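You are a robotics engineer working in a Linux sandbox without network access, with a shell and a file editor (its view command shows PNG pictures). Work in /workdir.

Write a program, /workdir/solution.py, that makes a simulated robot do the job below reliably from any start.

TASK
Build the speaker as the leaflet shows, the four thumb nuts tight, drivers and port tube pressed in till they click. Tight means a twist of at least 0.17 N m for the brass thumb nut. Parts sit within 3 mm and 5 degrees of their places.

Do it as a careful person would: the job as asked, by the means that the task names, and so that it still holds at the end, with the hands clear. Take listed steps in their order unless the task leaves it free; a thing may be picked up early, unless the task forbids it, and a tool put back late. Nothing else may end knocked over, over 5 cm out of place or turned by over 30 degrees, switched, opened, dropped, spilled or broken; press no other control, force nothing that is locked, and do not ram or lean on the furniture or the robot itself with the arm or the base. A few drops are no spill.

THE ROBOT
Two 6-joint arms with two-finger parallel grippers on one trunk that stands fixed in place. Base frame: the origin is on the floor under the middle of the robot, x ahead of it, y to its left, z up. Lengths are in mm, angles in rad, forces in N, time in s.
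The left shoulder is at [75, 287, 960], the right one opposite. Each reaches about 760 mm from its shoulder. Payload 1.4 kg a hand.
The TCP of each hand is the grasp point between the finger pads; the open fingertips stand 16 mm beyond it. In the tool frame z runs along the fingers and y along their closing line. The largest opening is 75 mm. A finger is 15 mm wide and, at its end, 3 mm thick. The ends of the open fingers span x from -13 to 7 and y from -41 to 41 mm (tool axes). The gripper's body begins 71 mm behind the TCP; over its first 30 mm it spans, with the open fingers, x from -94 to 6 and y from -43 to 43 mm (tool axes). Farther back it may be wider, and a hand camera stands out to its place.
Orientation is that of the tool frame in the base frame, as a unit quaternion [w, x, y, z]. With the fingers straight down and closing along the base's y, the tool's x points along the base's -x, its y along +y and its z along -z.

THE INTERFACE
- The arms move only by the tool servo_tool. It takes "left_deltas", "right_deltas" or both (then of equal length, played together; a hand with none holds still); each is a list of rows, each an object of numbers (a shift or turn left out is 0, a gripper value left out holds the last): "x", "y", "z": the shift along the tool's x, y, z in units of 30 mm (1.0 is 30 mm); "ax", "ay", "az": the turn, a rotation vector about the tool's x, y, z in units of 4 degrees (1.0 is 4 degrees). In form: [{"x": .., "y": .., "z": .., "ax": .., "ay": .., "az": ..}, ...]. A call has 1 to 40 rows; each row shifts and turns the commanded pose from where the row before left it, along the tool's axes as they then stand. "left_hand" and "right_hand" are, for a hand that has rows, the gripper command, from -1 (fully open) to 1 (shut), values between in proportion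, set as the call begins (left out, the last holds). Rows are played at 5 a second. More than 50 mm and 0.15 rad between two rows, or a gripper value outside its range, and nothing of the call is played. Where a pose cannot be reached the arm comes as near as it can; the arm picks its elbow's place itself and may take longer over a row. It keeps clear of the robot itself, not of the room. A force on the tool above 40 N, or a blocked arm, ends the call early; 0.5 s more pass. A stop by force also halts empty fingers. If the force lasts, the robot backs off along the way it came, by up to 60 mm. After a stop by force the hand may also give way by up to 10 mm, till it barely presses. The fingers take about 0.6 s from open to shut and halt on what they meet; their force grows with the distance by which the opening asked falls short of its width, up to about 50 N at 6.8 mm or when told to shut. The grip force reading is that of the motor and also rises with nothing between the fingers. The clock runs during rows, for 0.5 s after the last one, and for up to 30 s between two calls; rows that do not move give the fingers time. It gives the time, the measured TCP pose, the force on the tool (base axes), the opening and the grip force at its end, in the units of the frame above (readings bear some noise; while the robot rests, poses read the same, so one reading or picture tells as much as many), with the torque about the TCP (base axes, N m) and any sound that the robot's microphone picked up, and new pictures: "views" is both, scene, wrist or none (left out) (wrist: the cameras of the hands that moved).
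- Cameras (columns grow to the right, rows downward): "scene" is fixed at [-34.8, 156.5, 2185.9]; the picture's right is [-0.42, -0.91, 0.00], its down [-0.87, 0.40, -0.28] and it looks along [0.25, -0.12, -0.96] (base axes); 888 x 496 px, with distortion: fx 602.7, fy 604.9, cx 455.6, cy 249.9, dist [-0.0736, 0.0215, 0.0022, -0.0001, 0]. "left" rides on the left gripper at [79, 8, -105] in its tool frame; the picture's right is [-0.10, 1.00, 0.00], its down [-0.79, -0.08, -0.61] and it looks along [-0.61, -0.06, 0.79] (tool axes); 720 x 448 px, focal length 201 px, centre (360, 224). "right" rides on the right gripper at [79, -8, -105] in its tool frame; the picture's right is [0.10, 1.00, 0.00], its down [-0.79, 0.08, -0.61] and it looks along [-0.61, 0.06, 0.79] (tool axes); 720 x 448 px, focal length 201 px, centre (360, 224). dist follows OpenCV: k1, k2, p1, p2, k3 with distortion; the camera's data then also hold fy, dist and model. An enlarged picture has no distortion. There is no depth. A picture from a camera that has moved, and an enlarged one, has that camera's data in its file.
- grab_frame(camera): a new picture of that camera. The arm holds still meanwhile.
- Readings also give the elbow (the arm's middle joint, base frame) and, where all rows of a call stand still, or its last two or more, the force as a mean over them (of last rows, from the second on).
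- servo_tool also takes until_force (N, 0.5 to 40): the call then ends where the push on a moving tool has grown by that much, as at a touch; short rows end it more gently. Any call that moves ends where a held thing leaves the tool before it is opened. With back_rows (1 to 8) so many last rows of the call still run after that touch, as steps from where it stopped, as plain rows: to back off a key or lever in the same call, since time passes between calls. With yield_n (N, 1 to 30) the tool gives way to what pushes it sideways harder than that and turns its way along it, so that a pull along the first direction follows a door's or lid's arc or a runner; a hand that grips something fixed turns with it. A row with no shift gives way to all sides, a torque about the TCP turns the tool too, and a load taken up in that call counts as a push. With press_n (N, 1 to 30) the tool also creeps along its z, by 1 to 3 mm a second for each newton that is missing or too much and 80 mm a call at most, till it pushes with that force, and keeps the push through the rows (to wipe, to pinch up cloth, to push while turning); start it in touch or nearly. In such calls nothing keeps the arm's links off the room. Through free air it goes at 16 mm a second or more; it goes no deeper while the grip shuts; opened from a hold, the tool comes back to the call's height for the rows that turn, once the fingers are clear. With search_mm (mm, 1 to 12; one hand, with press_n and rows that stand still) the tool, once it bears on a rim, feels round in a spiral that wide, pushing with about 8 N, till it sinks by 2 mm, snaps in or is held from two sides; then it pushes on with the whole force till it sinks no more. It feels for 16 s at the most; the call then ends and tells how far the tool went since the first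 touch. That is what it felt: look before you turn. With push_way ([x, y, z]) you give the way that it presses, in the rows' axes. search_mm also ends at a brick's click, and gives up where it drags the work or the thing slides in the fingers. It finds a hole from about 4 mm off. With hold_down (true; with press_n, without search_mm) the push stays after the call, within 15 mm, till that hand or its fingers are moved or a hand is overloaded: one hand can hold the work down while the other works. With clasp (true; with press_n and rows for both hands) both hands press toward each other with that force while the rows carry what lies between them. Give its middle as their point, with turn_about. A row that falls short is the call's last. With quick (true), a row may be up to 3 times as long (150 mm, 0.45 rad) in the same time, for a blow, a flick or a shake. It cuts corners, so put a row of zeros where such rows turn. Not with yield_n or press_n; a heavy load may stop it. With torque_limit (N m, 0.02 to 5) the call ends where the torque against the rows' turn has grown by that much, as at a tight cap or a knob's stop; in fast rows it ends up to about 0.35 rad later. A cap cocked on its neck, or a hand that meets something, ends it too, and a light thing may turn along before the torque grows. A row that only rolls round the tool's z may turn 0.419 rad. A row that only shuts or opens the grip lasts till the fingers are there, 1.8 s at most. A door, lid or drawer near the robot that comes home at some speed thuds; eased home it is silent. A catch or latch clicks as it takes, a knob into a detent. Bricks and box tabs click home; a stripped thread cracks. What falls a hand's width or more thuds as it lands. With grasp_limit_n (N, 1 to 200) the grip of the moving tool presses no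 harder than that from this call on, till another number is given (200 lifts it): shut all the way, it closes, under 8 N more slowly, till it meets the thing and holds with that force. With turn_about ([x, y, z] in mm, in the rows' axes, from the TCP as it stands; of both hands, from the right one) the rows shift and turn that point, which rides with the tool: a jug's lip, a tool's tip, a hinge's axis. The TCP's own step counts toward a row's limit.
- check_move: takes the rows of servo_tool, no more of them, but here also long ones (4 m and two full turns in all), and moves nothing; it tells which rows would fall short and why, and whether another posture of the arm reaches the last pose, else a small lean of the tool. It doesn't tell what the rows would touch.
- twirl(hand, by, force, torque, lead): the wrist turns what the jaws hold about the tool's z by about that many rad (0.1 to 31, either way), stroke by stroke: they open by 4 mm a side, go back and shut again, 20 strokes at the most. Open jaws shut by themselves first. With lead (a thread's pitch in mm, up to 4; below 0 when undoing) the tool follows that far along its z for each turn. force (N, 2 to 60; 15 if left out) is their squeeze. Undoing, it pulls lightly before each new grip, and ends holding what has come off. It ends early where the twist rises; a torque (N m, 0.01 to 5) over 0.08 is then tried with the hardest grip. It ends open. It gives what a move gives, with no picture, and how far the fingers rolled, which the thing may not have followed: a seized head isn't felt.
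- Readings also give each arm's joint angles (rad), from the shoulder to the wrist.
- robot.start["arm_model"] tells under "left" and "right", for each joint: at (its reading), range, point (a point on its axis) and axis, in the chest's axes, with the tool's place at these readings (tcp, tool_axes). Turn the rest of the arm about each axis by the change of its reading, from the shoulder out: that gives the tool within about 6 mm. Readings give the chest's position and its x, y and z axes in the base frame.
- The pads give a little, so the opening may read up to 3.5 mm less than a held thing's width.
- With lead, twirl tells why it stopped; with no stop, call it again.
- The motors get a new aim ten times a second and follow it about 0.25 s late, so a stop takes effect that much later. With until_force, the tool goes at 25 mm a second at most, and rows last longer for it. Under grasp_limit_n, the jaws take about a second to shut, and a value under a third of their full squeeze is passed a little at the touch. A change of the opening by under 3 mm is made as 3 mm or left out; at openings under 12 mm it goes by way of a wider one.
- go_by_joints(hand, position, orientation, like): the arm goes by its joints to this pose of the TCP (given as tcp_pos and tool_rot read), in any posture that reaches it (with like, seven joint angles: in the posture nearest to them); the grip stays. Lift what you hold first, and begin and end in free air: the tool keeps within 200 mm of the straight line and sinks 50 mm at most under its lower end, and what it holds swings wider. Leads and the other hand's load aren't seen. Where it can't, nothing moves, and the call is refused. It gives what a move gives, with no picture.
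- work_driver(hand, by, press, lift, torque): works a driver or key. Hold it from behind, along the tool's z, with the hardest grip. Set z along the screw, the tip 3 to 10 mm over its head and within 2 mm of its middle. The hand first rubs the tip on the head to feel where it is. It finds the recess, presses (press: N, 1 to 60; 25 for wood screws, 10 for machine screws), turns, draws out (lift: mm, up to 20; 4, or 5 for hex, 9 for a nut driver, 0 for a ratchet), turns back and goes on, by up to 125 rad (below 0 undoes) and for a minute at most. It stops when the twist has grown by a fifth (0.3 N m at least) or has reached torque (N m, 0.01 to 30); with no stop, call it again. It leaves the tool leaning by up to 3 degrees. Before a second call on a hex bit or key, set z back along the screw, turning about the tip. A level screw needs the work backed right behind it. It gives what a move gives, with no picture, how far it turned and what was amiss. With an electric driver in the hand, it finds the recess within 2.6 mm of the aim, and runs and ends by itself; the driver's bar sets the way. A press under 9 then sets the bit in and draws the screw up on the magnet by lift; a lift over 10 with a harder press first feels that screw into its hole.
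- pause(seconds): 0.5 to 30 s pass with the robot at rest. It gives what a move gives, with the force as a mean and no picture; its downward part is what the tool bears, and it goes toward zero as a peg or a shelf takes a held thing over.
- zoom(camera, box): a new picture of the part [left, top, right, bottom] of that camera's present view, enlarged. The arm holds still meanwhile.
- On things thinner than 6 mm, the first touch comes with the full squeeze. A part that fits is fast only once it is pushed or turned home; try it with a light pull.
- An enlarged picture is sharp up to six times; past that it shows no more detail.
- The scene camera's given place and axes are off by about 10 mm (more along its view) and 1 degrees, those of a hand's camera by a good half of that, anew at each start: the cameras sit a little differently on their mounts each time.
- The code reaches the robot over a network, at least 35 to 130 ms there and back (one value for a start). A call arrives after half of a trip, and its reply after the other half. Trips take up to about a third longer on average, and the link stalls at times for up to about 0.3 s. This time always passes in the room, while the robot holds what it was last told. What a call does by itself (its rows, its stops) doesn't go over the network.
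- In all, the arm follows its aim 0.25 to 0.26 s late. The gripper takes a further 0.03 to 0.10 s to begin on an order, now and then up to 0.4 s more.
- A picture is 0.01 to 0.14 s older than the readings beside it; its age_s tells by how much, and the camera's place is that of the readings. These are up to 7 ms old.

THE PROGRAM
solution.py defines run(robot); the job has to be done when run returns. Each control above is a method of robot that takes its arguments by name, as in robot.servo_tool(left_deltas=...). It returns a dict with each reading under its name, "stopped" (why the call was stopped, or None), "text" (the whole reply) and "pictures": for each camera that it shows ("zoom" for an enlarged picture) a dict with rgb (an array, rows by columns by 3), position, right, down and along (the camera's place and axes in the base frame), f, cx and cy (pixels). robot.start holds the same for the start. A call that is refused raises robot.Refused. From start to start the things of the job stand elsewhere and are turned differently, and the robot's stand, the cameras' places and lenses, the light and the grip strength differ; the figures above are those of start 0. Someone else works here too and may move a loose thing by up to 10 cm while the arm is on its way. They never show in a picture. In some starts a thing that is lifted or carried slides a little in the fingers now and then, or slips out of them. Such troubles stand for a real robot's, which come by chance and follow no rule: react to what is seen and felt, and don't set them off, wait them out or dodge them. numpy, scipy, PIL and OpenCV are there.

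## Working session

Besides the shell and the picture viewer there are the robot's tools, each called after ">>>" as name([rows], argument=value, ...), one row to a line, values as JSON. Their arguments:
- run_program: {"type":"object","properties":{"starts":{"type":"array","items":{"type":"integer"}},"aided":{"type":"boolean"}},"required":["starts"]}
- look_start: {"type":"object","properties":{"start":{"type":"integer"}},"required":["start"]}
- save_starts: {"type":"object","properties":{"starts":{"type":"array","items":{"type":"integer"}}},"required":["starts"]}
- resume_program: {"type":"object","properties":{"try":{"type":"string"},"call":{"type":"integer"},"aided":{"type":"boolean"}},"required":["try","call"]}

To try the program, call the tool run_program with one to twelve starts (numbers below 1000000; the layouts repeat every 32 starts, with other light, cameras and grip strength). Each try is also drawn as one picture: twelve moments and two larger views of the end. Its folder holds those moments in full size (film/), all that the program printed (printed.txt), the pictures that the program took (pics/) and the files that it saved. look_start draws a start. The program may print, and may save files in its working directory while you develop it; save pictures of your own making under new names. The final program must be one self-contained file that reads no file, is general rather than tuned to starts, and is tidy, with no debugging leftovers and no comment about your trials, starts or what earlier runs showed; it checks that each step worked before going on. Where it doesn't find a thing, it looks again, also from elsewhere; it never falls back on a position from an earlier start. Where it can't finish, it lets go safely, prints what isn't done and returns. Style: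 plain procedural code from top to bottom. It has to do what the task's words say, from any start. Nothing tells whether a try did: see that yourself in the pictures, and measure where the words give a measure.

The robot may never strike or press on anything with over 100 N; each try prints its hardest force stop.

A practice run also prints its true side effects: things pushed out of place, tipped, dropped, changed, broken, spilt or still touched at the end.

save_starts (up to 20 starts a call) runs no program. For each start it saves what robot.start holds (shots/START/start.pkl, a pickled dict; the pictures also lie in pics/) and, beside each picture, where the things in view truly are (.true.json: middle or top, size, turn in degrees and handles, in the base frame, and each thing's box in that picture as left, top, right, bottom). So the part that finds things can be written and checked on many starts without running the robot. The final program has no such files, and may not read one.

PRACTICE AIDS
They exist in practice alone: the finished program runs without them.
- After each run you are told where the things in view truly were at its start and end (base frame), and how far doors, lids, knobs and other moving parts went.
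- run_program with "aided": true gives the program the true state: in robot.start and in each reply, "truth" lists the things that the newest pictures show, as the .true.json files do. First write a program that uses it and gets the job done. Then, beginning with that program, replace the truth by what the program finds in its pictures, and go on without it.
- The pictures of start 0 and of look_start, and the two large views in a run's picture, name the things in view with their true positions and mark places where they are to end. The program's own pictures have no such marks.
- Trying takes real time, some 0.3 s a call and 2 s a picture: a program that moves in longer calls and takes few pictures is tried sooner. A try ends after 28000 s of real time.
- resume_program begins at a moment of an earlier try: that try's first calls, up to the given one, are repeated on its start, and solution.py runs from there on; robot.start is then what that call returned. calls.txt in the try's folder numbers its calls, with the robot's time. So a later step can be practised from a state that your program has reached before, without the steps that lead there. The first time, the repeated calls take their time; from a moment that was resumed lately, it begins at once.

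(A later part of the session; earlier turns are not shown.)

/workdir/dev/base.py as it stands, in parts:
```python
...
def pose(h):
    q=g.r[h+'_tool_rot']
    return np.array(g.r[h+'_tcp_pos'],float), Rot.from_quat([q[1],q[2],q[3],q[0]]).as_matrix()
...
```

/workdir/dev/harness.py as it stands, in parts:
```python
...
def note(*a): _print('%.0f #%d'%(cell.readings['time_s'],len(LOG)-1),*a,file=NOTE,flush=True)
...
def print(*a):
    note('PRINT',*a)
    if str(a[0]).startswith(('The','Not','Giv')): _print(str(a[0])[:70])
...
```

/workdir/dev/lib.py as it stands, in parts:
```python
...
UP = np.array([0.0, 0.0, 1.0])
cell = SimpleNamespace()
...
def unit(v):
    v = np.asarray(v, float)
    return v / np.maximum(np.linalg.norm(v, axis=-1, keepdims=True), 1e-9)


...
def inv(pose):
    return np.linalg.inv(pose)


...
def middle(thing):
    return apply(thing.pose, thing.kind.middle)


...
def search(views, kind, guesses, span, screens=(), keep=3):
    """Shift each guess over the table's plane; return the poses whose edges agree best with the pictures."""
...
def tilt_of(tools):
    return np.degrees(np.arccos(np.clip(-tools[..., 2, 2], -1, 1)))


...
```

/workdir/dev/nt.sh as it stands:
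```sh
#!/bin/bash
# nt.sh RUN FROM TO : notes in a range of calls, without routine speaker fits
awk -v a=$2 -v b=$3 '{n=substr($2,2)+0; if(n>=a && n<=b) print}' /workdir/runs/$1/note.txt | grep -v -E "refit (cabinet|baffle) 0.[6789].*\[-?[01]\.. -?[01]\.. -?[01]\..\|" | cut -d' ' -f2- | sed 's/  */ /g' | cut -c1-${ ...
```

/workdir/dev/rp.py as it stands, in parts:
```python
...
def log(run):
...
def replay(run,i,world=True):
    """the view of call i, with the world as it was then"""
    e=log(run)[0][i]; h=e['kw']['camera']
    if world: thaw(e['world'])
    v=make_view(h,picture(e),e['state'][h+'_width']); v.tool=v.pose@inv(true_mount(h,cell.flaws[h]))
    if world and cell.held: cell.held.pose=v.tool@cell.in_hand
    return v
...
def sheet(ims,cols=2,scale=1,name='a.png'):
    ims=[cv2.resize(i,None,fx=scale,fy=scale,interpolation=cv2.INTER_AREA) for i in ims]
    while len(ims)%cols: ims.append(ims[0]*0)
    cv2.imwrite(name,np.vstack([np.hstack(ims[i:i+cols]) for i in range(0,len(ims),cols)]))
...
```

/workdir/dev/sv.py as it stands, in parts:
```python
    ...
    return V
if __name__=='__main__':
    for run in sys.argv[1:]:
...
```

View /workdir/dev/a.png

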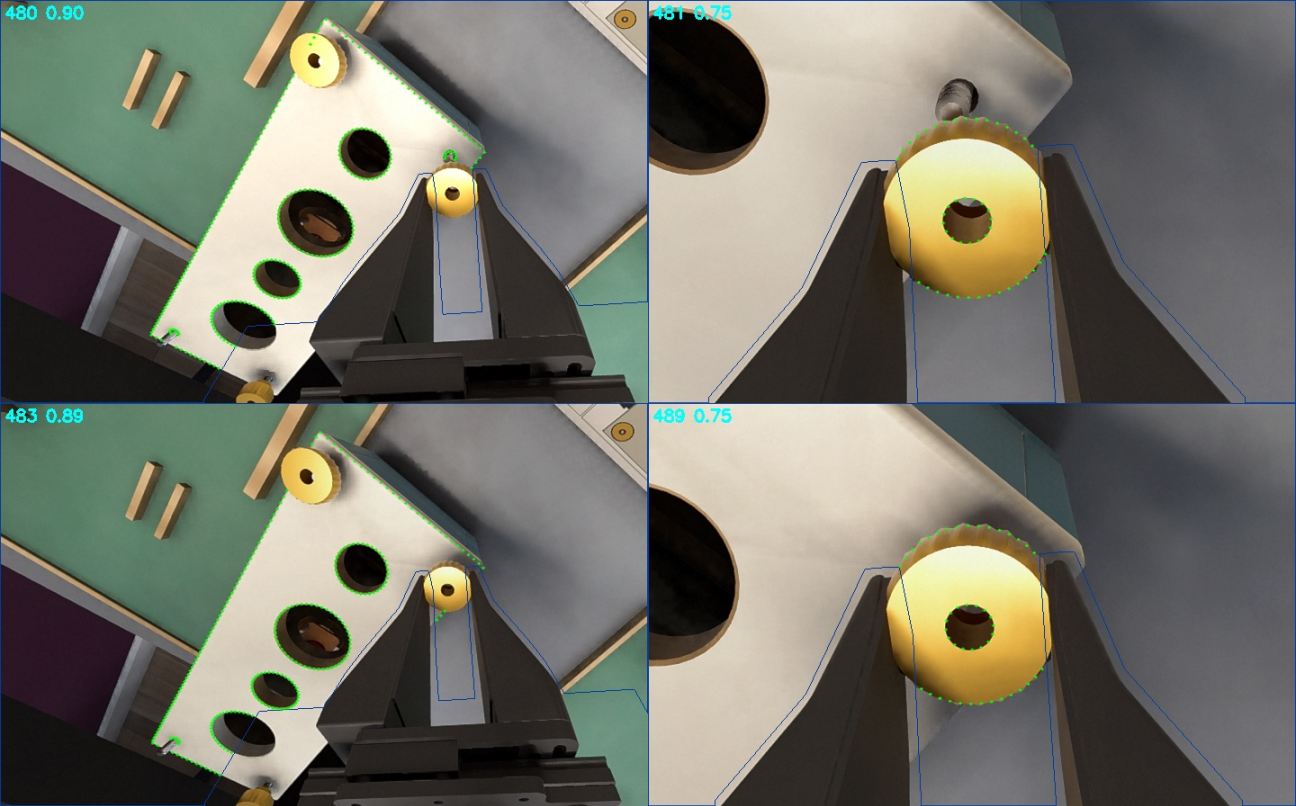

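```bash
cd /workdir/dev && cat > pz.py <<'E'
import glob,re,sys
for d in sorted(sum((glob.glob(f'../runs/{r}*') for r in sys.argv[2:]),[])):
    L=open(d+'/note.txt').read().split('\n'); cur=None; out=''
    for i,l in enumerate(L):
        if ' TAKE ' in l:
            cur=sys.argv[1] in l and 'final' in l
            if cur: out+=' |'+('L' if ' left ' in l else 'R')+re.search(r'span .*? t([\d]+)',l).group(1)+':'
        if cur and 'PECK' in l:
            m=re.search(r'off \[(\S+) (\S+) (\S+)\|',L[i+1])
            if m: out+=' %.1f'%float(m.group(3))
        if cur and 'PRINT' in l: out+='!'
    print(d[-11:],out[:260])
E
python3 pz.py "thumb" 031 033
```

```text
031_start34  |R6: 0.4 |L7: 5.5 5.2 5.5 5.4 5.9 5.7 6.0 6.0 5.8 5.7 5.9 5.8 6.3 6.4 6.3 6.3 5.9 6.1 0.2 |R8: 6.1 6.2 0.2 |L8: 7.6 7.8 1.8
031_start35 
031_start36  |R6: -0.1 |L0: 7.5 7.7 7.8 7.8 7.6 2.0 |R8: 3.9 3.8 3.8 1.2 |R32: 7.1 7.4 7.6 7.3 3.5
031_start38  |R23: |R13: 1.0 |R12: 2.8 |R5: 4.0 1.4 |L7: 1.5
031_start39  |R6: 1.9 |R8: 1.4 |R3: 4.4 4.4 4.7 4.6 3.9 |R13: 6.3 2.7
031_start41  |R5: 4.1 4.3 4.2 4.4 4.1 4.2 4.3 3.3 |R22: 8.8 8.7 8.4 8.5 8.8 8.9 3.2 9.0 9.0 9.2 9.2 9.3 3.1 9.1 8.8 9.0 3.5 9.2 9.3 9.1 8.8 8.8 8.9 8.6! |R14: 0.8 |R12: 5.5 0.6 |R27: 7.8 6.9 8.1 7.8 7.9 2.0
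031_start42  |R16: 4.2 4.1 0.6 |R30: |R32: |R23: 3.5 |R4: 4.1 4.2 4.1 4.1 -0.7 |R12: 7.4 7.5 7.6 7.4 7.6 7.6 7.9 7.6 1.8
031_start43  |R6: 4.5 4.5 4.8 4.6 3.8 |R27: 6.9 6.8 6.5 1.3 |R2: -0.2 |R34: 5.7 6.0 6.2 6.1 6.3 6.4 6.2 5.9 6.4 3.3
031_start44  |R7:! |R10: |R5: 4.7 5.3 5.2 5.3 3.7 |R5: 2.1 |R4: 0.6!!!!!!!!!!!!!!!!!!
031_start45  |R13: 1.1 |L8: 1.3 |R8: 0.7 |L15: 1.9
031_start47  |R6: 1.9 |L6: 5.7 1.2 |R18: 0.4 |L19: 1.2
031_start48  |R5: 4.8 -0.2 |R20: 8.0 8.2 8.1 3.6 |R2: 1.4 |R21: 7.0 6.7 6.7 7.0 6.7 7.0 7.0 7.0 6.8 6.4 6.8 6.7 6.9 0.9
033_start64  |L32: 0.7 |R12: 1.5 |L14: 3.5 3.3 3.2! |L14: 3.3 3.4! |L24: 12.6 12.3 12.0 12.0 12.2 11.8 11.7 11.3 11.9 11.9 11.5! |L13: 3.2 3.2 4.4 3.7 3.3!!!!!!!!!!!!!!!!!!!!!!
033_start66  |R1:! |R8: -1.0 |L6: 7.1 7.0 1.4 |R7: 1.0 |L7: 1.1
033_start75  |R3:! |R15: 5.0 5.2 2.7 |R29: 7.1 7.1 1.6 |R7: 3.6 4.4 4.2 4.6 3.3 |R37: 6.8 6.8 7.0 6.9 6.7 7.0 7.0 7.2 6.8 6.8 6.9 7.0 6.0 6.4 6.4 6.3 5.8 5.9 6.1 6.2 6.7 6.8 6.5 6.7! |R37: 6.3 6.0 5.8 5.9 5.8 6.5 6.2 6.1 6.3 6.0 6.1 6.3 6.0 6.1 5.6 5.9 6.1 6.5 6.6 6.1 6.1
033_start79  |R21: 4.7 2.1 |R28: 3.8 3.4 |R6: 2.1 |L5: 3.0 3.1! |L6: 6.7 2.8
033_start81  |R3:!!!! |R6: 1.4!!!! |R7: 6.0 6.0 6.0 0.3 |R22: 5.0 4.9 4.7 4.9 4.8 5.0 5.0 1.5!!!
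033_start83  |R4:! |R22: 1.7! |R15: 5.4 5.9 5.9 5.6 1.4 |R7: 1.7 |R37: 7.1 7.2 7.1 6.9 7.5 7.1 7.0 6.3 7.0 7.3 1.7
033_start85 
033_start87  |R4:! |R25: 1.3 |R7: 8.6 2.9 |R7: 1.8 |R22: 7.8 8.1 8.0 7.9 2.2
```

```bash
cd /workdir/dev && cat > nz.py <<'E'
from rp import *
import re,sys
def insertions(word,runs):
    for d in sorted(sum((glob.glob(f'../runs/{r}*') for r in runs),[])):
        run=d.split('/')[-1]
        try: L,E=log(run)
        except Exception: continue
        N=open(d+'/note.txt').read().split('\n'); cur=None
        for i,l in enumerate(N):
            if ' TAKE ' in l: cur=dict(z=[],offs=[],t0=int(l.split()[1][1:])) if word in l and 'final' in l else None
            if cur is None: continue
            m=re.search(r'off \[(\S+) (\S+) (\S+)\|',l)
            if m:
                o=np.array(m.groups(),float); cur['offs'].append(o)
                if 'PECK' in N[i-1]: cur['z'].append(o[2])
            if 'let go' in l and cur['z']:
                c=int(l.split()[1][1:]); cur['ok']=not any('PRINT' in x for x in N[i:i+6] if int(x.split()[1][1:])<=c+5); cur['c']=c
                cur['looks']=[e['i'] for e in E if cur['t0']<e['i']<c]; cur['run']=run
                yield cur; cur=None
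if __name__=='__main__':
  for q in insertions('thumb',['031','033']):
    if not q['ok'] or q['run']=='033_start79': continue
    v=replay(q['run'],q['looks'][-1]); C=inv(cell.cabinet.pose); ray=C[:3,:3]@unit(cell.held.pose[:3,3]-v.pose[:3,3]); side=unit(np.cross(UP,ray)); fwd=unit(ray*(1,1,0))
    top=[z for z in q['z'][:-1]]; zc=np.median(top)-5.9 if top else q['offs'][-1][2]+0.2
    e=q['offs'][-1]; print(q['run'][-2:],v.hand[0],'n%2d'%len(q['z']),'tilt %2d'%tilt_of(v.tool),'ray %3d'%np.degrees(np.arccos(-ray[2])),'dz %4.1f'%zc,'fwd %4.1f'%(e@fwd),'side %4.1f'%(e@side),'pred %4.1f'%(-zc*np.hypot(*ray[:2])/-ray[2]),'inhand',np.round(cell.in_hand[:3,3],1))
E
python3 nz.py
```

```text
34 r n 1 tilt  6 ray  43 dz  0.4 fwd -1.1 side  0.1 pred -0.4 inhand [1.4 0.2 6.6]
34 l n19 tilt  6 ray  42 dz  0.0 fwd  0.8 side -2.1 pred -0.0 inhand [-1.1 -0.1  3. ]
34 r n 3 tilt  6 ray  44 dz  0.2 fwd -0.8 side  1.2 pred -0.2 inhand [-0.9  0.2  6.5]
34 l n 3 tilt  6 ray  41 dz  1.8 fwd  0.4 side -2.0 pred -1.6 inhand [ 0.3 -0.2  5.5]
36 r n 1 tilt  6 ray  42 dz  0.0 fwd  0.3 side  0.2 pred -0.0 inhand [-0.9  0.2  6.7]
36 l n 6 tilt  1 ray  32 dz  1.8 fwd  1.1 side -1.2 pred -1.1 inhand [-1.2  0.1  5.4]
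36 r n 4 tilt  7 ray  42 dz -2.1 fwd  2.1 side  0.3 pred  1.9 inhand [0.9 0.2 6.2]
36 r n 5 tilt 29 ray  65 dz  1.4 fwd -0.6 side -0.7 pred -3.1 inhand [-1.9  0.2  7.6]
38 r n 1 tilt 14 ray  49 dz -1.2 fwd  0.1 side  0.5 pred  1.4 inhand [-0.2  0.   7.7]
38 r n 1 tilt 15 ray  19 dz  0.3 fwd -0.8 side  0.5 pred -0.1 inhand [1.6 0.1 7.5]
38 r n 2 tilt  7 ray  42 dz -1.9 fwd  1.7 side -0.1 pred  1.7 inhand [0.7 0.1 8. ]
38 l n 1 tilt  7 ray  46 dz  1.6 fwd  0.5 side -0.2 pred -1.7 inhand [-3.7  0.2  4.7]
39 r n 1 tilt  6 ray  43 dz -0.7 fwd  0.2 side  0.5 pred  0.7 inhand [-2.   0.1  7.6]
39 r n 1 tilt  7 ray  28 dz  1.4 fwd -0.4 side -0.3 pred -0.8 inhand [-1.5  0.2  8.4]
39 r n 5 tilt  6 ray  42 dz -1.4 fwd  2.2 side  0.2 pred  1.3 inhand [2.5 0.1 5.7]
39 r n 2 tilt 15 ray  21 dz  0.4 fwd -0.1 side -0.2 pred -0.2 inhand [0.5 0.2 6.9]
41 r n 8 tilt  7 ray  25 dz -1.7 fwd  1.5 side  0.7 pred  0.8 inhand [-1.3  0.3  7.4]
41 r n24 tilt 18 ray  52 dz  3.0 fwd -2.5 side -3.1 pred -3.9 inhand [-2.4  0.1  5.1]
41 r n 1 tilt 15 ray  17 dz  0.9 fwd  0.0 side -0.3 pred -0.3 inhand [0.5 0.3 5.9]
41 r n 2 tilt 14 ray  47 dz -0.4 fwd  1.1 side  0.6 pred  0.4 inhand [-0.6  0.2  6.3]
41 r n 6 tilt 29 ray  62 dz  1.9 fwd -1.4 side  0.2 pred -3.6 inhand [-2.   0.2  6.6]
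42 r n 3 tilt 21 ray  56 dz -1.8 fwd  0.9 side -0.4 pred  2.6 inhand [-0.3 -0.   6.3]
42 r n 1 tilt 22 ray  11 dz  1.8 fwd  0.5 side -0.6 pred -0.4 inhand [ 3.7 -0.2  8.7]
42 r n 5 tilt  6 ray  40 dz -1.8 fwd  1.4 side -0.6 pred  1.6 inhand [ 0.8 -0.   5.9]
42 r n 9 tilt 12 ray  45 dz  1.7 fwd -1.4 side -0.5 pred -1.8 inhand [ 1.7 -0.1  6.8]
43 r n 5 tilt  7 ray  28 dz -1.4 fwd -0.0 side -0.5 pred  0.7 inhand [-0.   0.1  4.7]
43 r n 4 tilt 30 ray  65 dz  0.9 fwd -1.0 side -0.8 pred -2.0 inhand [-2.2  0.   8.2]
43 r n 1 tilt  0 ray  35 dz -1.2 fwd  0.8 side -0.4 pred  0.9 inhand [-0.   0.1  6.3]
43 r n10 tilt 37 ray  73 dz  0.3 fwd -1.0 side -0.6 pred -1.0 inhand [-2.7  0.   8.3]
44 r n 5 tilt  6 ray  28 dz -0.7 fwd  0.3 side -0.4 pred  0.4 inhand [0.5 0.4 5.5]
44 r n 1 tilt  7 ray  28 dz  0.7 fwd  0.1 side  1.0 pred -0.4 inhand [0.2 0.3 6.3]
45 r n 1 tilt 15 ray  21 dz -2.1 fwd  0.2 side -0.2 pred  0.8 inhand [-2.3  0.1  4.5]
45 l n 1 tilt  6 ray  42 dz  0.3 fwd -0.2 side -0.2 pred -0.3 inhand [-0.3 -0.2  6.8]
45 r n 1 tilt  7 ray  42 dz  0.8 fwd  0.8 side -0.1 pred -0.7 inhand [-0.4  0.1  6.3]
45 l n 1 tilt 14 ray  50 dz  0.1 fwd  0.0 side -0.6 pred -0.1 inhand [-1.3 -0.2  5.7]
47 r n 1 tilt  7 ray  27 dz -0.7 fwd -0.5 side -0.5 pred  0.4 inhand [ 0.2 -0.1  7.5]
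47 l n 2 tilt  7 ray  27 dz -0.2 fwd -0.3 side -1.4 pred  0.1 inhand [ 1.7 -0.1  5.4]
47 r n 1 tilt 23 ray  10 dz -3.3 fwd  0.0 side  0.2 pred  0.6 inhand [ 1.8 -0.   9.1]
47 l n 1 tilt 22 ray  57 dz -0.1 fwd  0.3 side -0.6 pred  0.2 inhand [-1.1 -0.1  7.3]
48 r n 2 tilt  6 ray  41 dz -1.1 fwd -0.9 side -0.9 pred  1.0 inhand [-0.5 -0.2  6.9]
48 r n 4 tilt 22 ray  57 dz  2.2 fwd -1.8 side -0.9 pred -3.5 inhand [-1.5 -0.2  6. ]
48 r n 1 tilt  0 ray  35 dz -0.2 fwd -0.1 side  0.8 pred  0.1 inhand [-0.8 -0.2  6.3]
48 r n14 tilt 21 ray  56 dz  0.9 fwd -2.0 side -0.6 pred -1.3 inhand [ 0.2 -0.2  8.2]
64 l n 1 tilt 29 ray  66 dz  0.5 fwd -1.3 side  0.1 pred -1.1 inhand [-0.9 -0.1  8.5]
64 r n 1 tilt 15 ray  49 dz  1.6 fwd -0.0 side  0.1 pred -1.8 inhand [ 1.4 -0.1 10.1]
64 l n 3 tilt 15 ray  19 dz -2.5 fwd -1.2 side  0.5 pred  0.9 inhand [ 1.4 -0.3  7.6]
64 l n11 tilt  7 ray  31 dz  6.0 fwd -6.3 side -1.4 pred -3.7 inhand [-4.  -0.1  8.6]
64 l n 5 tilt 15 ray  20 dz -2.5 fwd -1.7 side  0.9 pred  0.9 inhand [ 0.3 -0.2  5.5]
66 r n 1 tilt  7 ray  24 dz -0.9 fwd  0.8 side -1.3 pred  0.4 inhand [1.5 0.1 6.5]
66 l n 3 tilt  6 ray  41 dz  1.1 fwd  0.5 side -1.2 pred -1.0 inhand [0.1 0.  6.2]
66 r n 1 tilt  7 ray  40 dz -0.1 fwd  0.7 side  0.4 pred  0.1 inhand [-0.1  0.   6.3]
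66 l n 1 tilt  7 ray  42 dz  1.2 fwd  0.2 side -1.0 pred -1.1 inhand [-0.9 -0.1  8. ]
75 r n 3 tilt 13 ray  52 dz -0.8 fwd  0.1 side -0.4 pred  1.0 inhand [-1.7  0.2  5.8]
75 r n 3 tilt 29 ray  67 dz  1.2 fwd -0.4 side -0.7 pred -2.9 inhand [-1.6  0.2  7.6]
75 r n 5 tilt  6 ray  45 dz -1.6 fwd  1.6 side -1.0 pred  1.6 inhand [0.1 0.2 3.5]
75 r n24 tilt 37 ray  75 dz  0.9 fwd -1.0 side  3.4 pred -3.5 inhand [-4.2  0.2  9.7]
75 r n24 tilt 37 ray  75 dz  0.2 fwd -0.6 side  2.2 pred -0.8 inhand [-5.4  0.2  7.2]
75 r n19 tilt 37 ray  75 dz  0.3 fwd  0.1 side -1.7 pred -1.2 inhand [-3.9  0.2  9.2]
81 r n 1 tilt  5 ray  42 dz -0.8 fwd  1.0 side  0.1 pred  0.7 inhand [-0.3  0.1  6.7]
81 r n 4 tilt  7 ray  27 dz  0.1 fwd -0.3 side  1.0 pred -0.1 inhand [2.2 0.1 7.1]
81 r n 8 tilt 21 ray  58 dz -1.0 fwd  2.4 side -0.0 pred  1.6 inhand [-0.9  0.1  6.8]
83 r n 1 tilt 21 ray  58 dz -0.4 fwd -0.2 side  0.1 pred  0.6 inhand [-1.4  0.1  6.9]
83 r n 5 tilt 15 ray  19 dz -0.2 fwd  1.0 side  1.3 pred  0.1 inhand [0.3 0.2 9. ]
83 r n 1 tilt  6 ray  42 dz -0.1 fwd  0.4 side -0.0 pred  0.1 inhand [-0.2  0.1  6.2]
83 r n11 tilt 37 ray  74 dz  1.2 fwd -2.0 side  0.6 pred -4.3 inhand [-3.9  0.1  8.3]
87 r n 1 tilt 21 ray  58 dz -1.4 fwd  1.1 side -0.3 pred  2.3 inhand [-1.7 -0.2  7.8]
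87 r n 2 tilt  7 ray  42 dz  2.7 fwd -0.6 side -0.4 pred -2.5 inhand [-0.8 -0.2  7.7]
87 r n 1 tilt  6 ray  42 dz -0.9 fwd  1.8 side -0.1 pred  0.8 inhand [ 0.7 -0.2  6.9]
87 r n 5 tilt 21 ray  58 dz  2.0 fwd -1.5 side -0.4 pred -3.3 inhand [-2.7 -0.3  8.5]
```

```bash
cd /workdir/dev && python3 - <<'E'
from nz import *
for word,seat in (('cross',0),('brace',0),('baffle',0),('tweet',3),('tube',3),('woofer',3)):
    print(word,end=': ')
    for q in insertions(word,['031','033']):
        if q['run']=='033_start79': continue
        if len(q['z'])<3: print(len(q['z']),end=' '); continue
        v=replay(q['run'],q['looks'][-1]); C=inv(cell.cabinet.pose); ray=C[:3,:3]@unit(middle(cell.held)-v.pose[:3,3]); side=unit(np.cross(UP,ray)); fwd=unit(ray*(1,1,0)); e=q['offs'][-1]
        print('\n  ',q['run'][-2:],v.hand[0],'n%2d'%len(q['z']),'tilt %2d'%tilt_of(v.tool),'ray %2d'%np.degrees(np.arccos(-ray[2])),'zc %.1f..%.1f'%(min(q['z'][:-1]),max(q['z'][:-1])),'end',e,'fwd %4.1f'%(e@fwd),'side %4.1f'%(e@side),end=' ')
    print()
E
```

```text
cross: 1 1 1 1 1 1 1 1 1 1 1 1 1 1 1 1 1 
brace: 2 
   36 l n16 tilt  7 ray 32 zc 66.0..70.1 end [-0.2 -0.4  2.4] fwd -0.4 side  0.2 
   38 l n 6 tilt  7 ray 37 zc 66.1..70.3 end [-1.1  0.2  0.2] fwd  0.1 side  1.1 
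   39 l n24 tilt  6 ray 35 zc 61.6..72.4 end [-1.3  2.3 69.4] fwd  1.6 side -2.1 1 1 
   42 l n 9 tilt 16 ray 11 zc 65.0..75.9 end [0.3 0.7 2.4] fwd -0.8 side  0.1 
   43 l n 3 tilt  7 ray 37 zc 66.2..66.2 end [ 1.  -0.2  0.4] fwd -0.0 side -1.0 1 
   45 l n20 tilt  7 ray 33 zc 65.4..70.1 end [0.  0.5 0.1] fwd  0.5 side  0.0 
   47 l n 5 tilt  6 ray 34 zc 65.7..69.7 end [-0.2 -0.2  1.9] fwd -0.2 side  0.2 1 
   64 l n24 tilt  3 ray 32 zc 70.8..74.4 end [ 1.8 -0.5 72.2] fwd -0.2 side -1.9 
   64 l n 8 tilt  6 ray 35 zc 66.2..70.0 end [-1.6  0.6  0.6] fwd -0.4 side -1.7 1 1 
   83 l n14 tilt  7 ray 35 zc 65.6..69.7 end [-0.8  0.3  0.1] fwd  0.3 side  0.8 2 
   87 l n 4 tilt  6 ray 23 zc 68.8..69.4 end [ 1.  -1.3  0.7] fwd  1.3 side  1.0 
baffle: 1 
   36 l n 3 tilt 12 ray 44 zc 23.4..23.8 end [-1.5 -0.4  0.3] fwd -0.4 side  1.5 
   38 l n 5 tilt 16 ray 52 zc 22.0..24.3 end [-1.6 -1.4  0.8] fwd -1.5 side  1.6 
   39 l n 9 tilt  8 ray 43 zc 21.8..23.8 end [-0.4 -0.3 -0.5] fwd -0.3 side  0.4 
   41 l n 4 tilt  7 ray 43 zc 22.3..23.5 end [-0.2 -0.   0.3] fwd -0.0 side  0.2 
   42 l n11 tilt 32 ray 63 zc 22.2..24.6 end [-0.4  0.2 -1. ] fwd  0.2 side  0.4 
   43 l n 3 tilt 27 ray 64 zc 23.2..24.3 end [-1.7 -0.8  0.4] fwd -1.0 side  1.6 2 
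   45 l n10 tilt  7 ray 42 zc 22.7..23.8 end [-1.1 -0.1  0.1] fwd -0.2 side  1.1 
   47 l n13 tilt 21 ray 55 zc 21.7..23.7 end [-0.7 -0.6 -0.6] fwd -0.6 side  0.7 
   48 l n10 tilt  7 ray 41 zc 21.9..22.9 end [-2.   0.2 -1.1] fwd  0.1 side  2.0 1 2 
   75 l n 5 tilt 28 ray 63 zc 22.2..23.4 end [-1.7 -0.3  1. ] fwd -0.3 side  1.7 1 2 
   87 l n 4 tilt 27 ray 64 zc 22.8..24.9 end [-1.8 -0.1  0.7] fwd -0.1 side  1.8 
tweet: 1 1 1 1 1 1 1 1 1 1 1 
tube: 
   36 r n 6 tilt  7 ray 36 zc 40.6..43.7 end [-0.7  1.1  4.6] fwd  1.3 side -0.4 1 1 
   42 r n 6 tilt  9 ray 37 zc 40.5..41.2 end [-1.1 -0.2  4. ] fwd  0.8 side  0.8 2 1 
   64 l n 6 tilt 14 ray 43 zc 41.8..42.3 end [ 0.2 -0.1  5.7] fwd  0.2 side -0.0 
   66 r n 3 tilt  8 ray 35 zc 42.1..44.1 end [-0.7  0.5  4.4] fwd  0.8 side -0.3 
   75 r n 3 tilt  6 ray 37 zc 41.3..43.4 end [-0.7  0.8  4.6] fwd  1.0 side -0.2 1 1 
   87 r n 4 tilt  6 ray 36 zc 39.8..43.4 end [-1.   0.5  4.3] fwd  1.1 side  0.2 
woofer: 1 1 2 1 1 1 
   39 r n11 tilt  7 ray 24 zc 8.2..10.5 end [-0.3  1.4  4.9] fwd  1.0 side  1.1 1 1 1 1 1 
   43 r n 4 tilt 30 ray 58 zc 9.5..10.5 end [ 0.6 -0.2  4.9] fwd -0.6 side -0.2 1 1 1 
   47 r n10 tilt 22 ray 51 zc 5.9..8.6 end [-0.8  0.4  1. ] fwd  0.8 side -0.4 1 1 1 1 2 1 2 1 1 1 2 
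   87 l n 5 tilt 33 ray  4 zc 9.0..10.3 end [-1.7 -1.2  4.4] fwd -0.5 side  2.0 
```

```bash
cd /workdir/dev && for r in 031_start45 033_start83 033_start64; do awk '/TAKE window/{f=1} /let go|PRINT/{if(f&&n>3){exit}} f&&/PECK/{p=1;n++;next} f&&p&&/off/{p=0;print}' ../runs/$r/note.txt | sed 's/.*off //; s/F .*//' | tr -d '\n' | cut -c1-900; echo; grep -A400 "TAKE window" ../runs/$r/note.txt | grep "refit window" | head -5 | cut -d' ' -f2- | tr -d '\n'; echo; done; python3 - <<'E'
from rp import *
ims=[]
for run in ('031_start45','033_start64'):
    N=[l for l in open(f'../runs/{run}/note.txt')]; k=[i for i,l in enumerate(N) if 'TAKE window' in l][0]; k=[i for i,l in enumerate(N) if i>k and 'PECK' in l][4]
    for w in ('refit window','refit cabinet'):
        c=[int(l.split()[1][1:]) for l in N[:k] if w in l][-1]; ims.append(cv2.imread(f'../runs/{run}/ov_%03d.jpg'%c))
sheet(ims,2,0.9)
E
```

```text
[0.1 1.0 66.0|0.4 0.0 -0.1] [-0.5 0.3 65.9|0.4 0.0 -0.2] [-0.7 -0.7 66.0|0.1 0.0 0.1] [1.8 0.3 65.9|0.3 0.0 -0.2] [-0.4 -0.1 65.6|0.3 0.3 0.1] [-1.3 2.1 69.3|0.3 0.2 0.1] [0.1 1.4 65.4|0.1 -0.0 0.1] [1.7 -1.1 69.3|0.1 0.0 -0.1] [0.6 0.2 66.1|0.2 0.0 -0.0] [-2.0 1.0 66.2|0.0 0.1 0.1] [0.7 -0.9 70.1|0.4 0.1 0.1] [-1.2 -1.5 69.7|0.3 0.1 0.1] [-0.9 1.0 65.8|0.1 0.0 -0.0] [1.6 2.1 69.5|0.3 0.2 -0.3] [0.3 -2.0 69.4|-0.0 0.1 -0.1] [0.2 3.2 69.5|0.5 0.2 -0.2] [-0.1 2.4 69.8|0.5 -0.0 0.2] [1.0 2.1 70.0|0.2 0.0 -0.3] [1.6 -2.0 69.5|0.2 0.0 -0.1] [-1.9 0.2 59.9|-0.0 0.0 -0.1] 

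#138   refit window brace 0.86 n152 [0.8 -0.3 -0.6|-0.5 -0.2 -0.1]#144   refit window brace 0.76 n104 [-1.7 1.6 -0.7|0.5 -0.3 0.2]#164   refit window brace 0.72 n94 [-0.1 -0.2 -0.0|-0.2 0.1 -0.1]#183   refit window brace 0.77 n100 [-0.1 0.0 0.1|-0.0 0.1 0.1]#200   refit window brace 0.78 n102 [-0.1 -0.1 0.0|-0.1 0.2 -0.3]
[0.8 0.3 66.0|0.2 -0.0 0.1] [-0.1 -1.8 69.6|0.1 -0.6 0.1] [-0.0 -0.6 69.7|0.2 -0.4 -0.0] [1.0 0.8 66.2|0.2 -0.2 -0.3] [-0.8 -1.7 69.5|0.2 -0.5 -0.1] [0.8 1.7 69.4|0.4 -0.3 -0.0] [-0.6 1.4 69.5|0.0 -0.2 -0.0] [1.3 0.8 65.6|0.1 -0.2 -0.0] [1.0 -2.1 69.4|0.0 -0.0 -0.3] [1.1 -0.4 65.8|0.2 -0.2 -0.0] [-2.5 -1.2 69.1|-0.1 -0.1 0.1] [-0.3 2.7 69.6|0.2 -0.3 0.1] [-2.2 0.8 65.7|0.2 0.0 0.1] [0.2 -0.2 62.0|0.1 -0.1 -0.0] 

#217   refit window brace 0.87 n154 [1.6 -0.1 0.0|-0.0 -0.5 -0.1]#234   refit window brace 0.30 n64 [1.0 -6.6 0.6|-0.5 1.1 -0.2]#234   refit window brace 0.15 n32 [-5.4 1.9 -1.0|-0.3 0.0 0.3]#234   refit window brace 0.60 n98 [0.1 1.2 -0.2|-0.7 1.1 0.4]#243   refit window brace 0.81 n140 [1.8 -1.1 2.8|-0.6 1.3 0.4]
[-1.1 0.0 73.6|-0.3 -0.4 0.2] [-0.1 -0.1 73.2|-0.0 -0.2 -0.1] [-0.1 -1.1 73.1|-0.3 -0.4 -0.1] [0.3 1.1 72.7|-0.3 -0.4 0.1] [1.0 0.0 74.4|-0.3 -1.0 -0.0] [-1.1 2.6 73.4|-0.2 -0.8 0.0] [0.4 -1.3 73.3|-0.5 -1.1 -0.0] [-0.6 -0.9 73.1|-0.2 -0.6 0.0] [-1.6 3.0 71.1|0.3 -0.5 -0.0] [1.0 1.5 70.9|-0.4 -0.4 0.0] [-0.1 2.3 70.8|-0.3 -0.3 0.1] [1.2 0.1 71.3|-0.1 -0.3 0.0] [-1.3 0.2 73.8|-0.5 -0.6 0.1] [1.4 -2.5 74.0|-0.5 -0.6 0.1] [-1.0 -1.8 73.9|-0.2 -0.4 -0.0] [0.6 -1.5 73.8|-0.2 -0.7 -0.0] [-0.7 1.0 72.4|-0.3 -0.8 0.1] [-0.7 -2.3 72.9|-0.1 -0.5 0.1] [0.2 -0.8 72.8|-0.3 -0.3 -0.2] [0.7 -2.0 72.6|-0.3 -0.5 -0.1] [-1.9 0.8 72.7|-0.3 -0.5 -0.1] [0.1 3.0 72.6|-0.2 -0.5 -0.1] [-0.5 0.1 72.1|-0.0 -0.8 -0.1] [1.8 -0.5 72.2|-0.1 -0.9 0.0] 

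#149   refit window brace 0.91 n162 [4.2 -1.5 0.6|0.5 0.1 0.6]#150   refit window brace 0.90 n160 [-0.1 -0.6 0.5|0.2 -0.0 0.1]#157   refit window brace 0.77 n83 [0.2 -0.3 -1.1|-2.0 0.1 -0.3]#177   refit window brace 0.78 n85 [0.2 2.0 2.2|-0.1 0.7 -0.1]#196   refit window brace 0.57 n61 [-0.0 0.3 -0.2|0.1 0.3 -0.1]
```

View /workdir/dev/a.png

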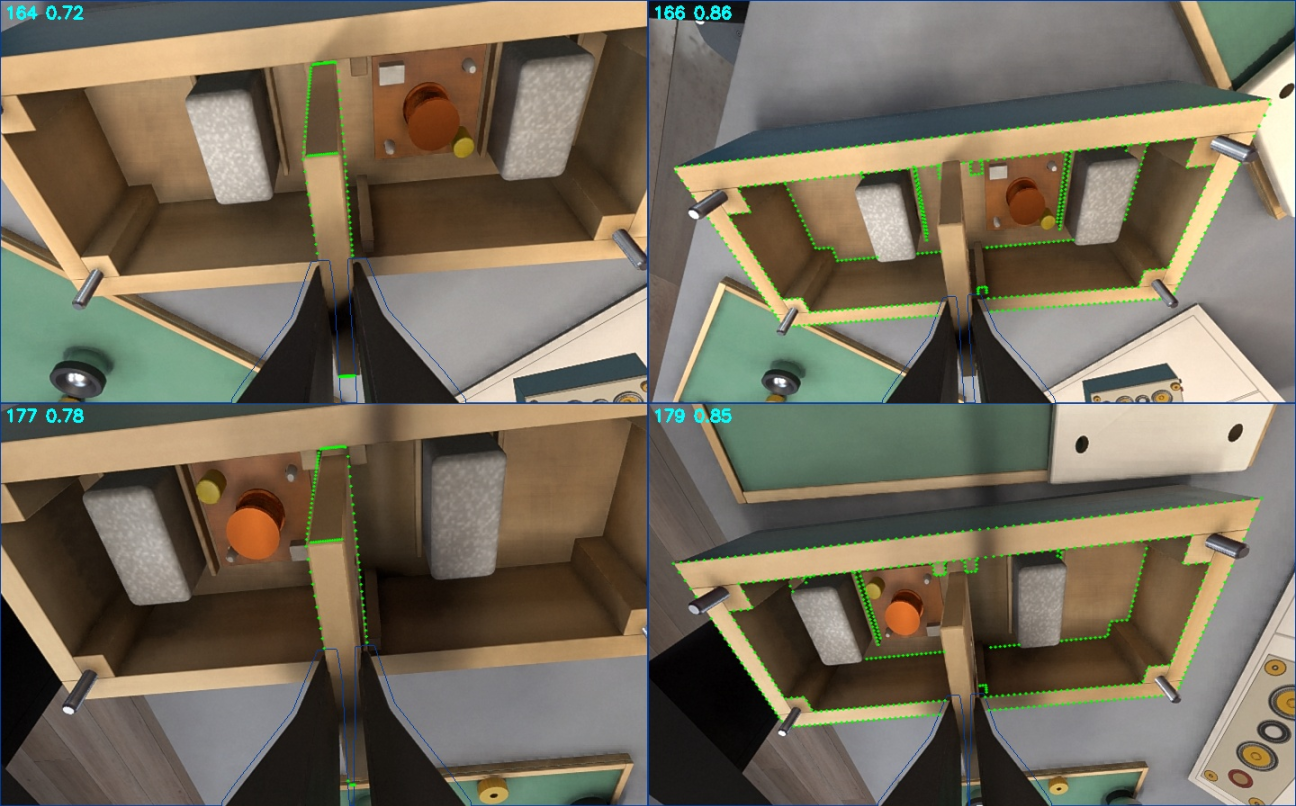

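```bash
cd /workdir/dev && ./nt.sh 033_start66 750 790 130 | grep -v -E "PECK|GET CLEAR|CHECKP|LOOK|missing" | tail -18; echo; ./nt.sh 033_start75 175 190 130 | grep -v -E "PECK|CHECKP|LOOK|missing"; echo; ./nt.sh 033_start81 95 124 130 | grep -v -E "PECK|GET CLEAR|CHECKP|LOOK|missing";  echo; ./nt.sh 033_start79 186 212 130 | grep -v -E "PECK|GET CLEAR|CHECKP|LOOK|missing"
```

```text
#762 off [-0.7 0.5 4.4|-0.1 -0.0 0.2] F [1. 1. 0.] w 35.8
#762 let go F [0.6 0.7 0. ] T [-0.05 -0.01 0.02] w 35.8 g 53.5 
#766 refit baffle 0.83 n94 [-0.4 -3.1 0.2|0.0 -0.0 -0.1]
#767 refit port tube 0.82 n69 [2.1 3.9 0.1|0.0 -0.0 0.2]
#767 refit port tube 0.83 n69 [1.8 3.5 1.1|-0.3 0.3 1.4]
#767 PRINT the port tube is off its place; trying again
#770 INSPECT port tube (325.0 5.5 847.0 y45.9 t0.2)
#777 refit port tube 0.58 n66 [0.6 2.0 -0.2|0.5 -0.6 0.3]
#777 refit port tube 0.57 n66 [-0.7 1.7 -0.9|0.1 -2.1 -0.1]
#777 refit port tube 0.57 n65 [0.0 -0.0 0.0|0.0 0.1 0.2]
#777 inspected (323.2 5.0 837.0 y-177.4 t1.1) up -1.00
#777 TAKE port tube (323.2 5.0 837.0 y-177.4 t1.1) right span 28.5 (315.9 7.0 891.7 y-11.9 t44.0) merit 0.03 stop (507.8 -41.9 759
#781 refit port tube 0.84 n78 [1.3 -0.2 -0.4|-1.7 -6.3 -0.4]
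#781 REPLAN
#781 TAKE port tube (324.5 4.8 836.6 y-177.7 t5.6) right span 28.5 (324.0 -0.6 891.5 y125.3 t40.7) merit 0.03 stop (507.8 -41.9 75
#785 refit port tube 0.63 n64 [-0.0 -0.2 -0.3|3.1 2.3 0.3]
#787 PRINT the port tube was missed; trying again
#787 FORGET port tube (323.5 4.0 836.3 y122.4 t3.2)

#175 off [0.1 -1.8 12.6|-0.1 -0.0 -0.3] F [ 1. 0. -0.] w 29.7
#176 off [-0.2 0.1 15.1|-0.0 -0.0 0.2] F [ 0. -0. 0.] w 29.7
#177 off [0.6 1.0 6.2|0.1 -0.3 0.3] F [-0. 0. -0.] w 29.7
#178 off [0.5 1.0 6.1|0.1 -0.2 0.3] F [ 0. -0. 1.] w 29.7
#178 let go F [ 0.1 -0.3 0.8] T [ 0.01 -0.03 -0.02] w 29.7 g 11.3 
#183 refit damping pad 0.66 n95 [-0.5 -0.1 -0.0|-0.0 0.1 0.3]
#183 refit damping pad 0.66 n95 [-0.5 -0.1 -0.1|-0.2 1.9 0.3]
#183 TAKE window brace (502.8 401.2 782.4 y88.5 t0.9) left span 9 (503.0 402.6 817.4 y-91.6 t7.8) merit 0.91 final (406.2 28.2 789
#186 refit window brace 0.84 n149 [1.9 -0.5 -1.2|-0.6 -0.2 -0.2]
#187 PRINT something is in the way at the window brace; trying again
#187 GET CLEAR F [-0.1 0.5 0.6] T [ 0. 0.04 -0.02] w 22.4 g 0.0 
#190 TAKE window brace (504.7 400.7 781.3 y88.3 t0.2) left span 9 (504.7 398.7 816.2 y88.3 t6.8) merit 0.76 final (406.2 28.2 789.

#95 off [-0.7 -0.7 13.2|0.2 -0.0 -0.3] F [-0. 0. 0.] w 53.7
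#96 off [-0.3 -0.8 4.9|0.2 -0.2 -0.2] F [-0. 0. 0.] w 53.7
#97 off [-0.6 -0.6 4.9|0.2 -0.2 -0.2] F [-0. -0. 0.] w 53.7
#97 let go F [-0.5 -0.4 0.5] T [0.02 0.01 0.01] w 53.7 g 7.5 
#102 refit damping pad 0.70 n100 [-0.2 -1.6 0.1|0.0 -0.0 0.0]
#102 refit damping pad 0.73 n108 [0.5 -2.6 1.0|-7.4 -3.9 1.1]
#102 TAKE damping pad (411.3 2.7 764.0 y-172.8 t85.9) right span 40 (412.9 2.9 785.9 y103.0 t4.1) merit 0.04 stop (437.1 -359.9 76
#105 refit damping pad 0.33 n28 [-2.2 4.0 -0.1|0.0 -0.0 1.7]
#105 FORGET damping pad (411.3 2.7 764.0 y-172.8 t85.9)
#105 FOUND damping pad (403.2 -66.5 782.8 y97.1 t89.0)
#105 REPLAN
#105 INSPECT damping pad (403.2 -66.5 782.8 y97.1 t89.0)
#111 refit damping pad 0.14 n16 [0.4 -1.6 0.2|0.8 0.1 -0.6]
#111 refit damping pad 0.49 n90 [5.2 -1.0 -1.6|-0.5 -1.4 -1.0]
#111 refit damping pad 0.44 n64 [-0.2 0.5 -0.1|1.1 -0.1 0.9]
#111 inspected (376.5 -50.1 769.3 y-161.1 t89.9) up -0.00
#111 TAKE damping pad (376.5 -50.1 769.3 y-161.1 t89.9) right span 40 (374.3 -50.6 791.0 y-165.4 t12.1) merit 0.05 stop (437.1 -35
#113 refit damping pad 0.36 n29 [-8.7 11.7 -0.1|0.0 0.0 -0.3]
#114 refit damping pad 0.29 n27 [-0.5 -0.4 0.0|1.2 -0.1 -0.6]
#114 FORGET damping pad (376.5 -50.1 769.3 y-161.1 t89.9)
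#114 PRINT the damping pad is not where it was; trying again
#117 FOUND damping pad (364.4 -132.7 761.4 y1.4 t77.9)
#117 INSPECT damping pad (364.4 -132.7 761.4 y1.4 t77.9)
#123 refit damping pad 0.16 n14 [-7.4 -1.0 0.3|-0.2 0.3 0.8]
#123 refit damping pad 0.23 n20 [4.7 -2.8 -1.5|-0.7 0.6 -1.0]
#123 refit damping pad 0.34 n19 [3.3 0.7 0.0|0.0 0.2 0.1]
#123 FORGET damping pad (364.4 -132.7 761.4 y0.0 t0.0)
#123 PRINT the damping pad is not where it seemed to be; trying again

#186 off [-6.4 -0.3 12.1|-0.5 1.5 0.2] F [-1. 3. 10.] w 53.9
#187 off [-2.8 -0.6 4.9|-0.4 0.6 0.2] F [-2. 4. 10.] w 53.9
#188 off [-2.7 -0.5 4.8|-0.4 0.6 0.2] F [-2. 4. 11.] w 53.9
#188 let go F [-1.8 3.8 10.8] T [ 0.09 0.07 -0.07] w 53.9 g 6.1 
#193 refit damping pad 0.32 n56 [-0.5 -1.5 0.0|-0.0 0.0 0.0]
#193 refit damping pad 0.46 n81 [4.7 1.4 1.7|3.0 -0.5 0.5]
#193 PRINT the damping pad is off its place; trying again
#196 refit damping pad 0.53 n79 [-1.2 -0.0 -0.0|0.0 0.0 0.4]
#196 TAKE damping pad (415.8 140.0 776.4 y-73.9 t3.0) left span 30 (399.5 133.9 802.7 y-164.6 t15.2) merit 0.13 final (411.8 139.1
#198 refit damping pad 0.62 n87 [3.2 3.2 -0.2|-0.0 0.2 -0.3]
#199 refit damping pad 0.37 n51 [-0.8 0.1 -0.4|-0.2 1.8 -0.0]
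#199 FORGET damping pad (419.0 143.1 776.2 y-74.2 t2.9)
#199 PRINT the damping pad is not where it was; trying again
#202 FOUND damping pad (467.1 199.9 754.4 y-55.8 t88.4)
#202 INSPECT damping pad (467.1 199.9 754.4 y-55.8 t88.4)
#208 refit damping pad 0.25 n23 [-7.7 1.0 2.1|-0.2 -1.1 0.8]
#208 refit damping pad 0.11 n15 [0.3 0.3 -0.0|-0.6 1.0 -0.0]
#208 refit damping pad 0.34 n42 [-0.0 -0.2 0.5|0.0 0.0 0.0]
#208 FORGET damping pad (467.1 199.9 754.4 y0.0 t0.0)
#208 PRINT the damping pad is not where it seemed to be; trying again
#211 FOUND damping pad (409.4 147.9 769.9 y-123.1 t86.0)
#211 INSPECT damping pad (409.4 147.9 769.9 y-123.1 t86.0)
```

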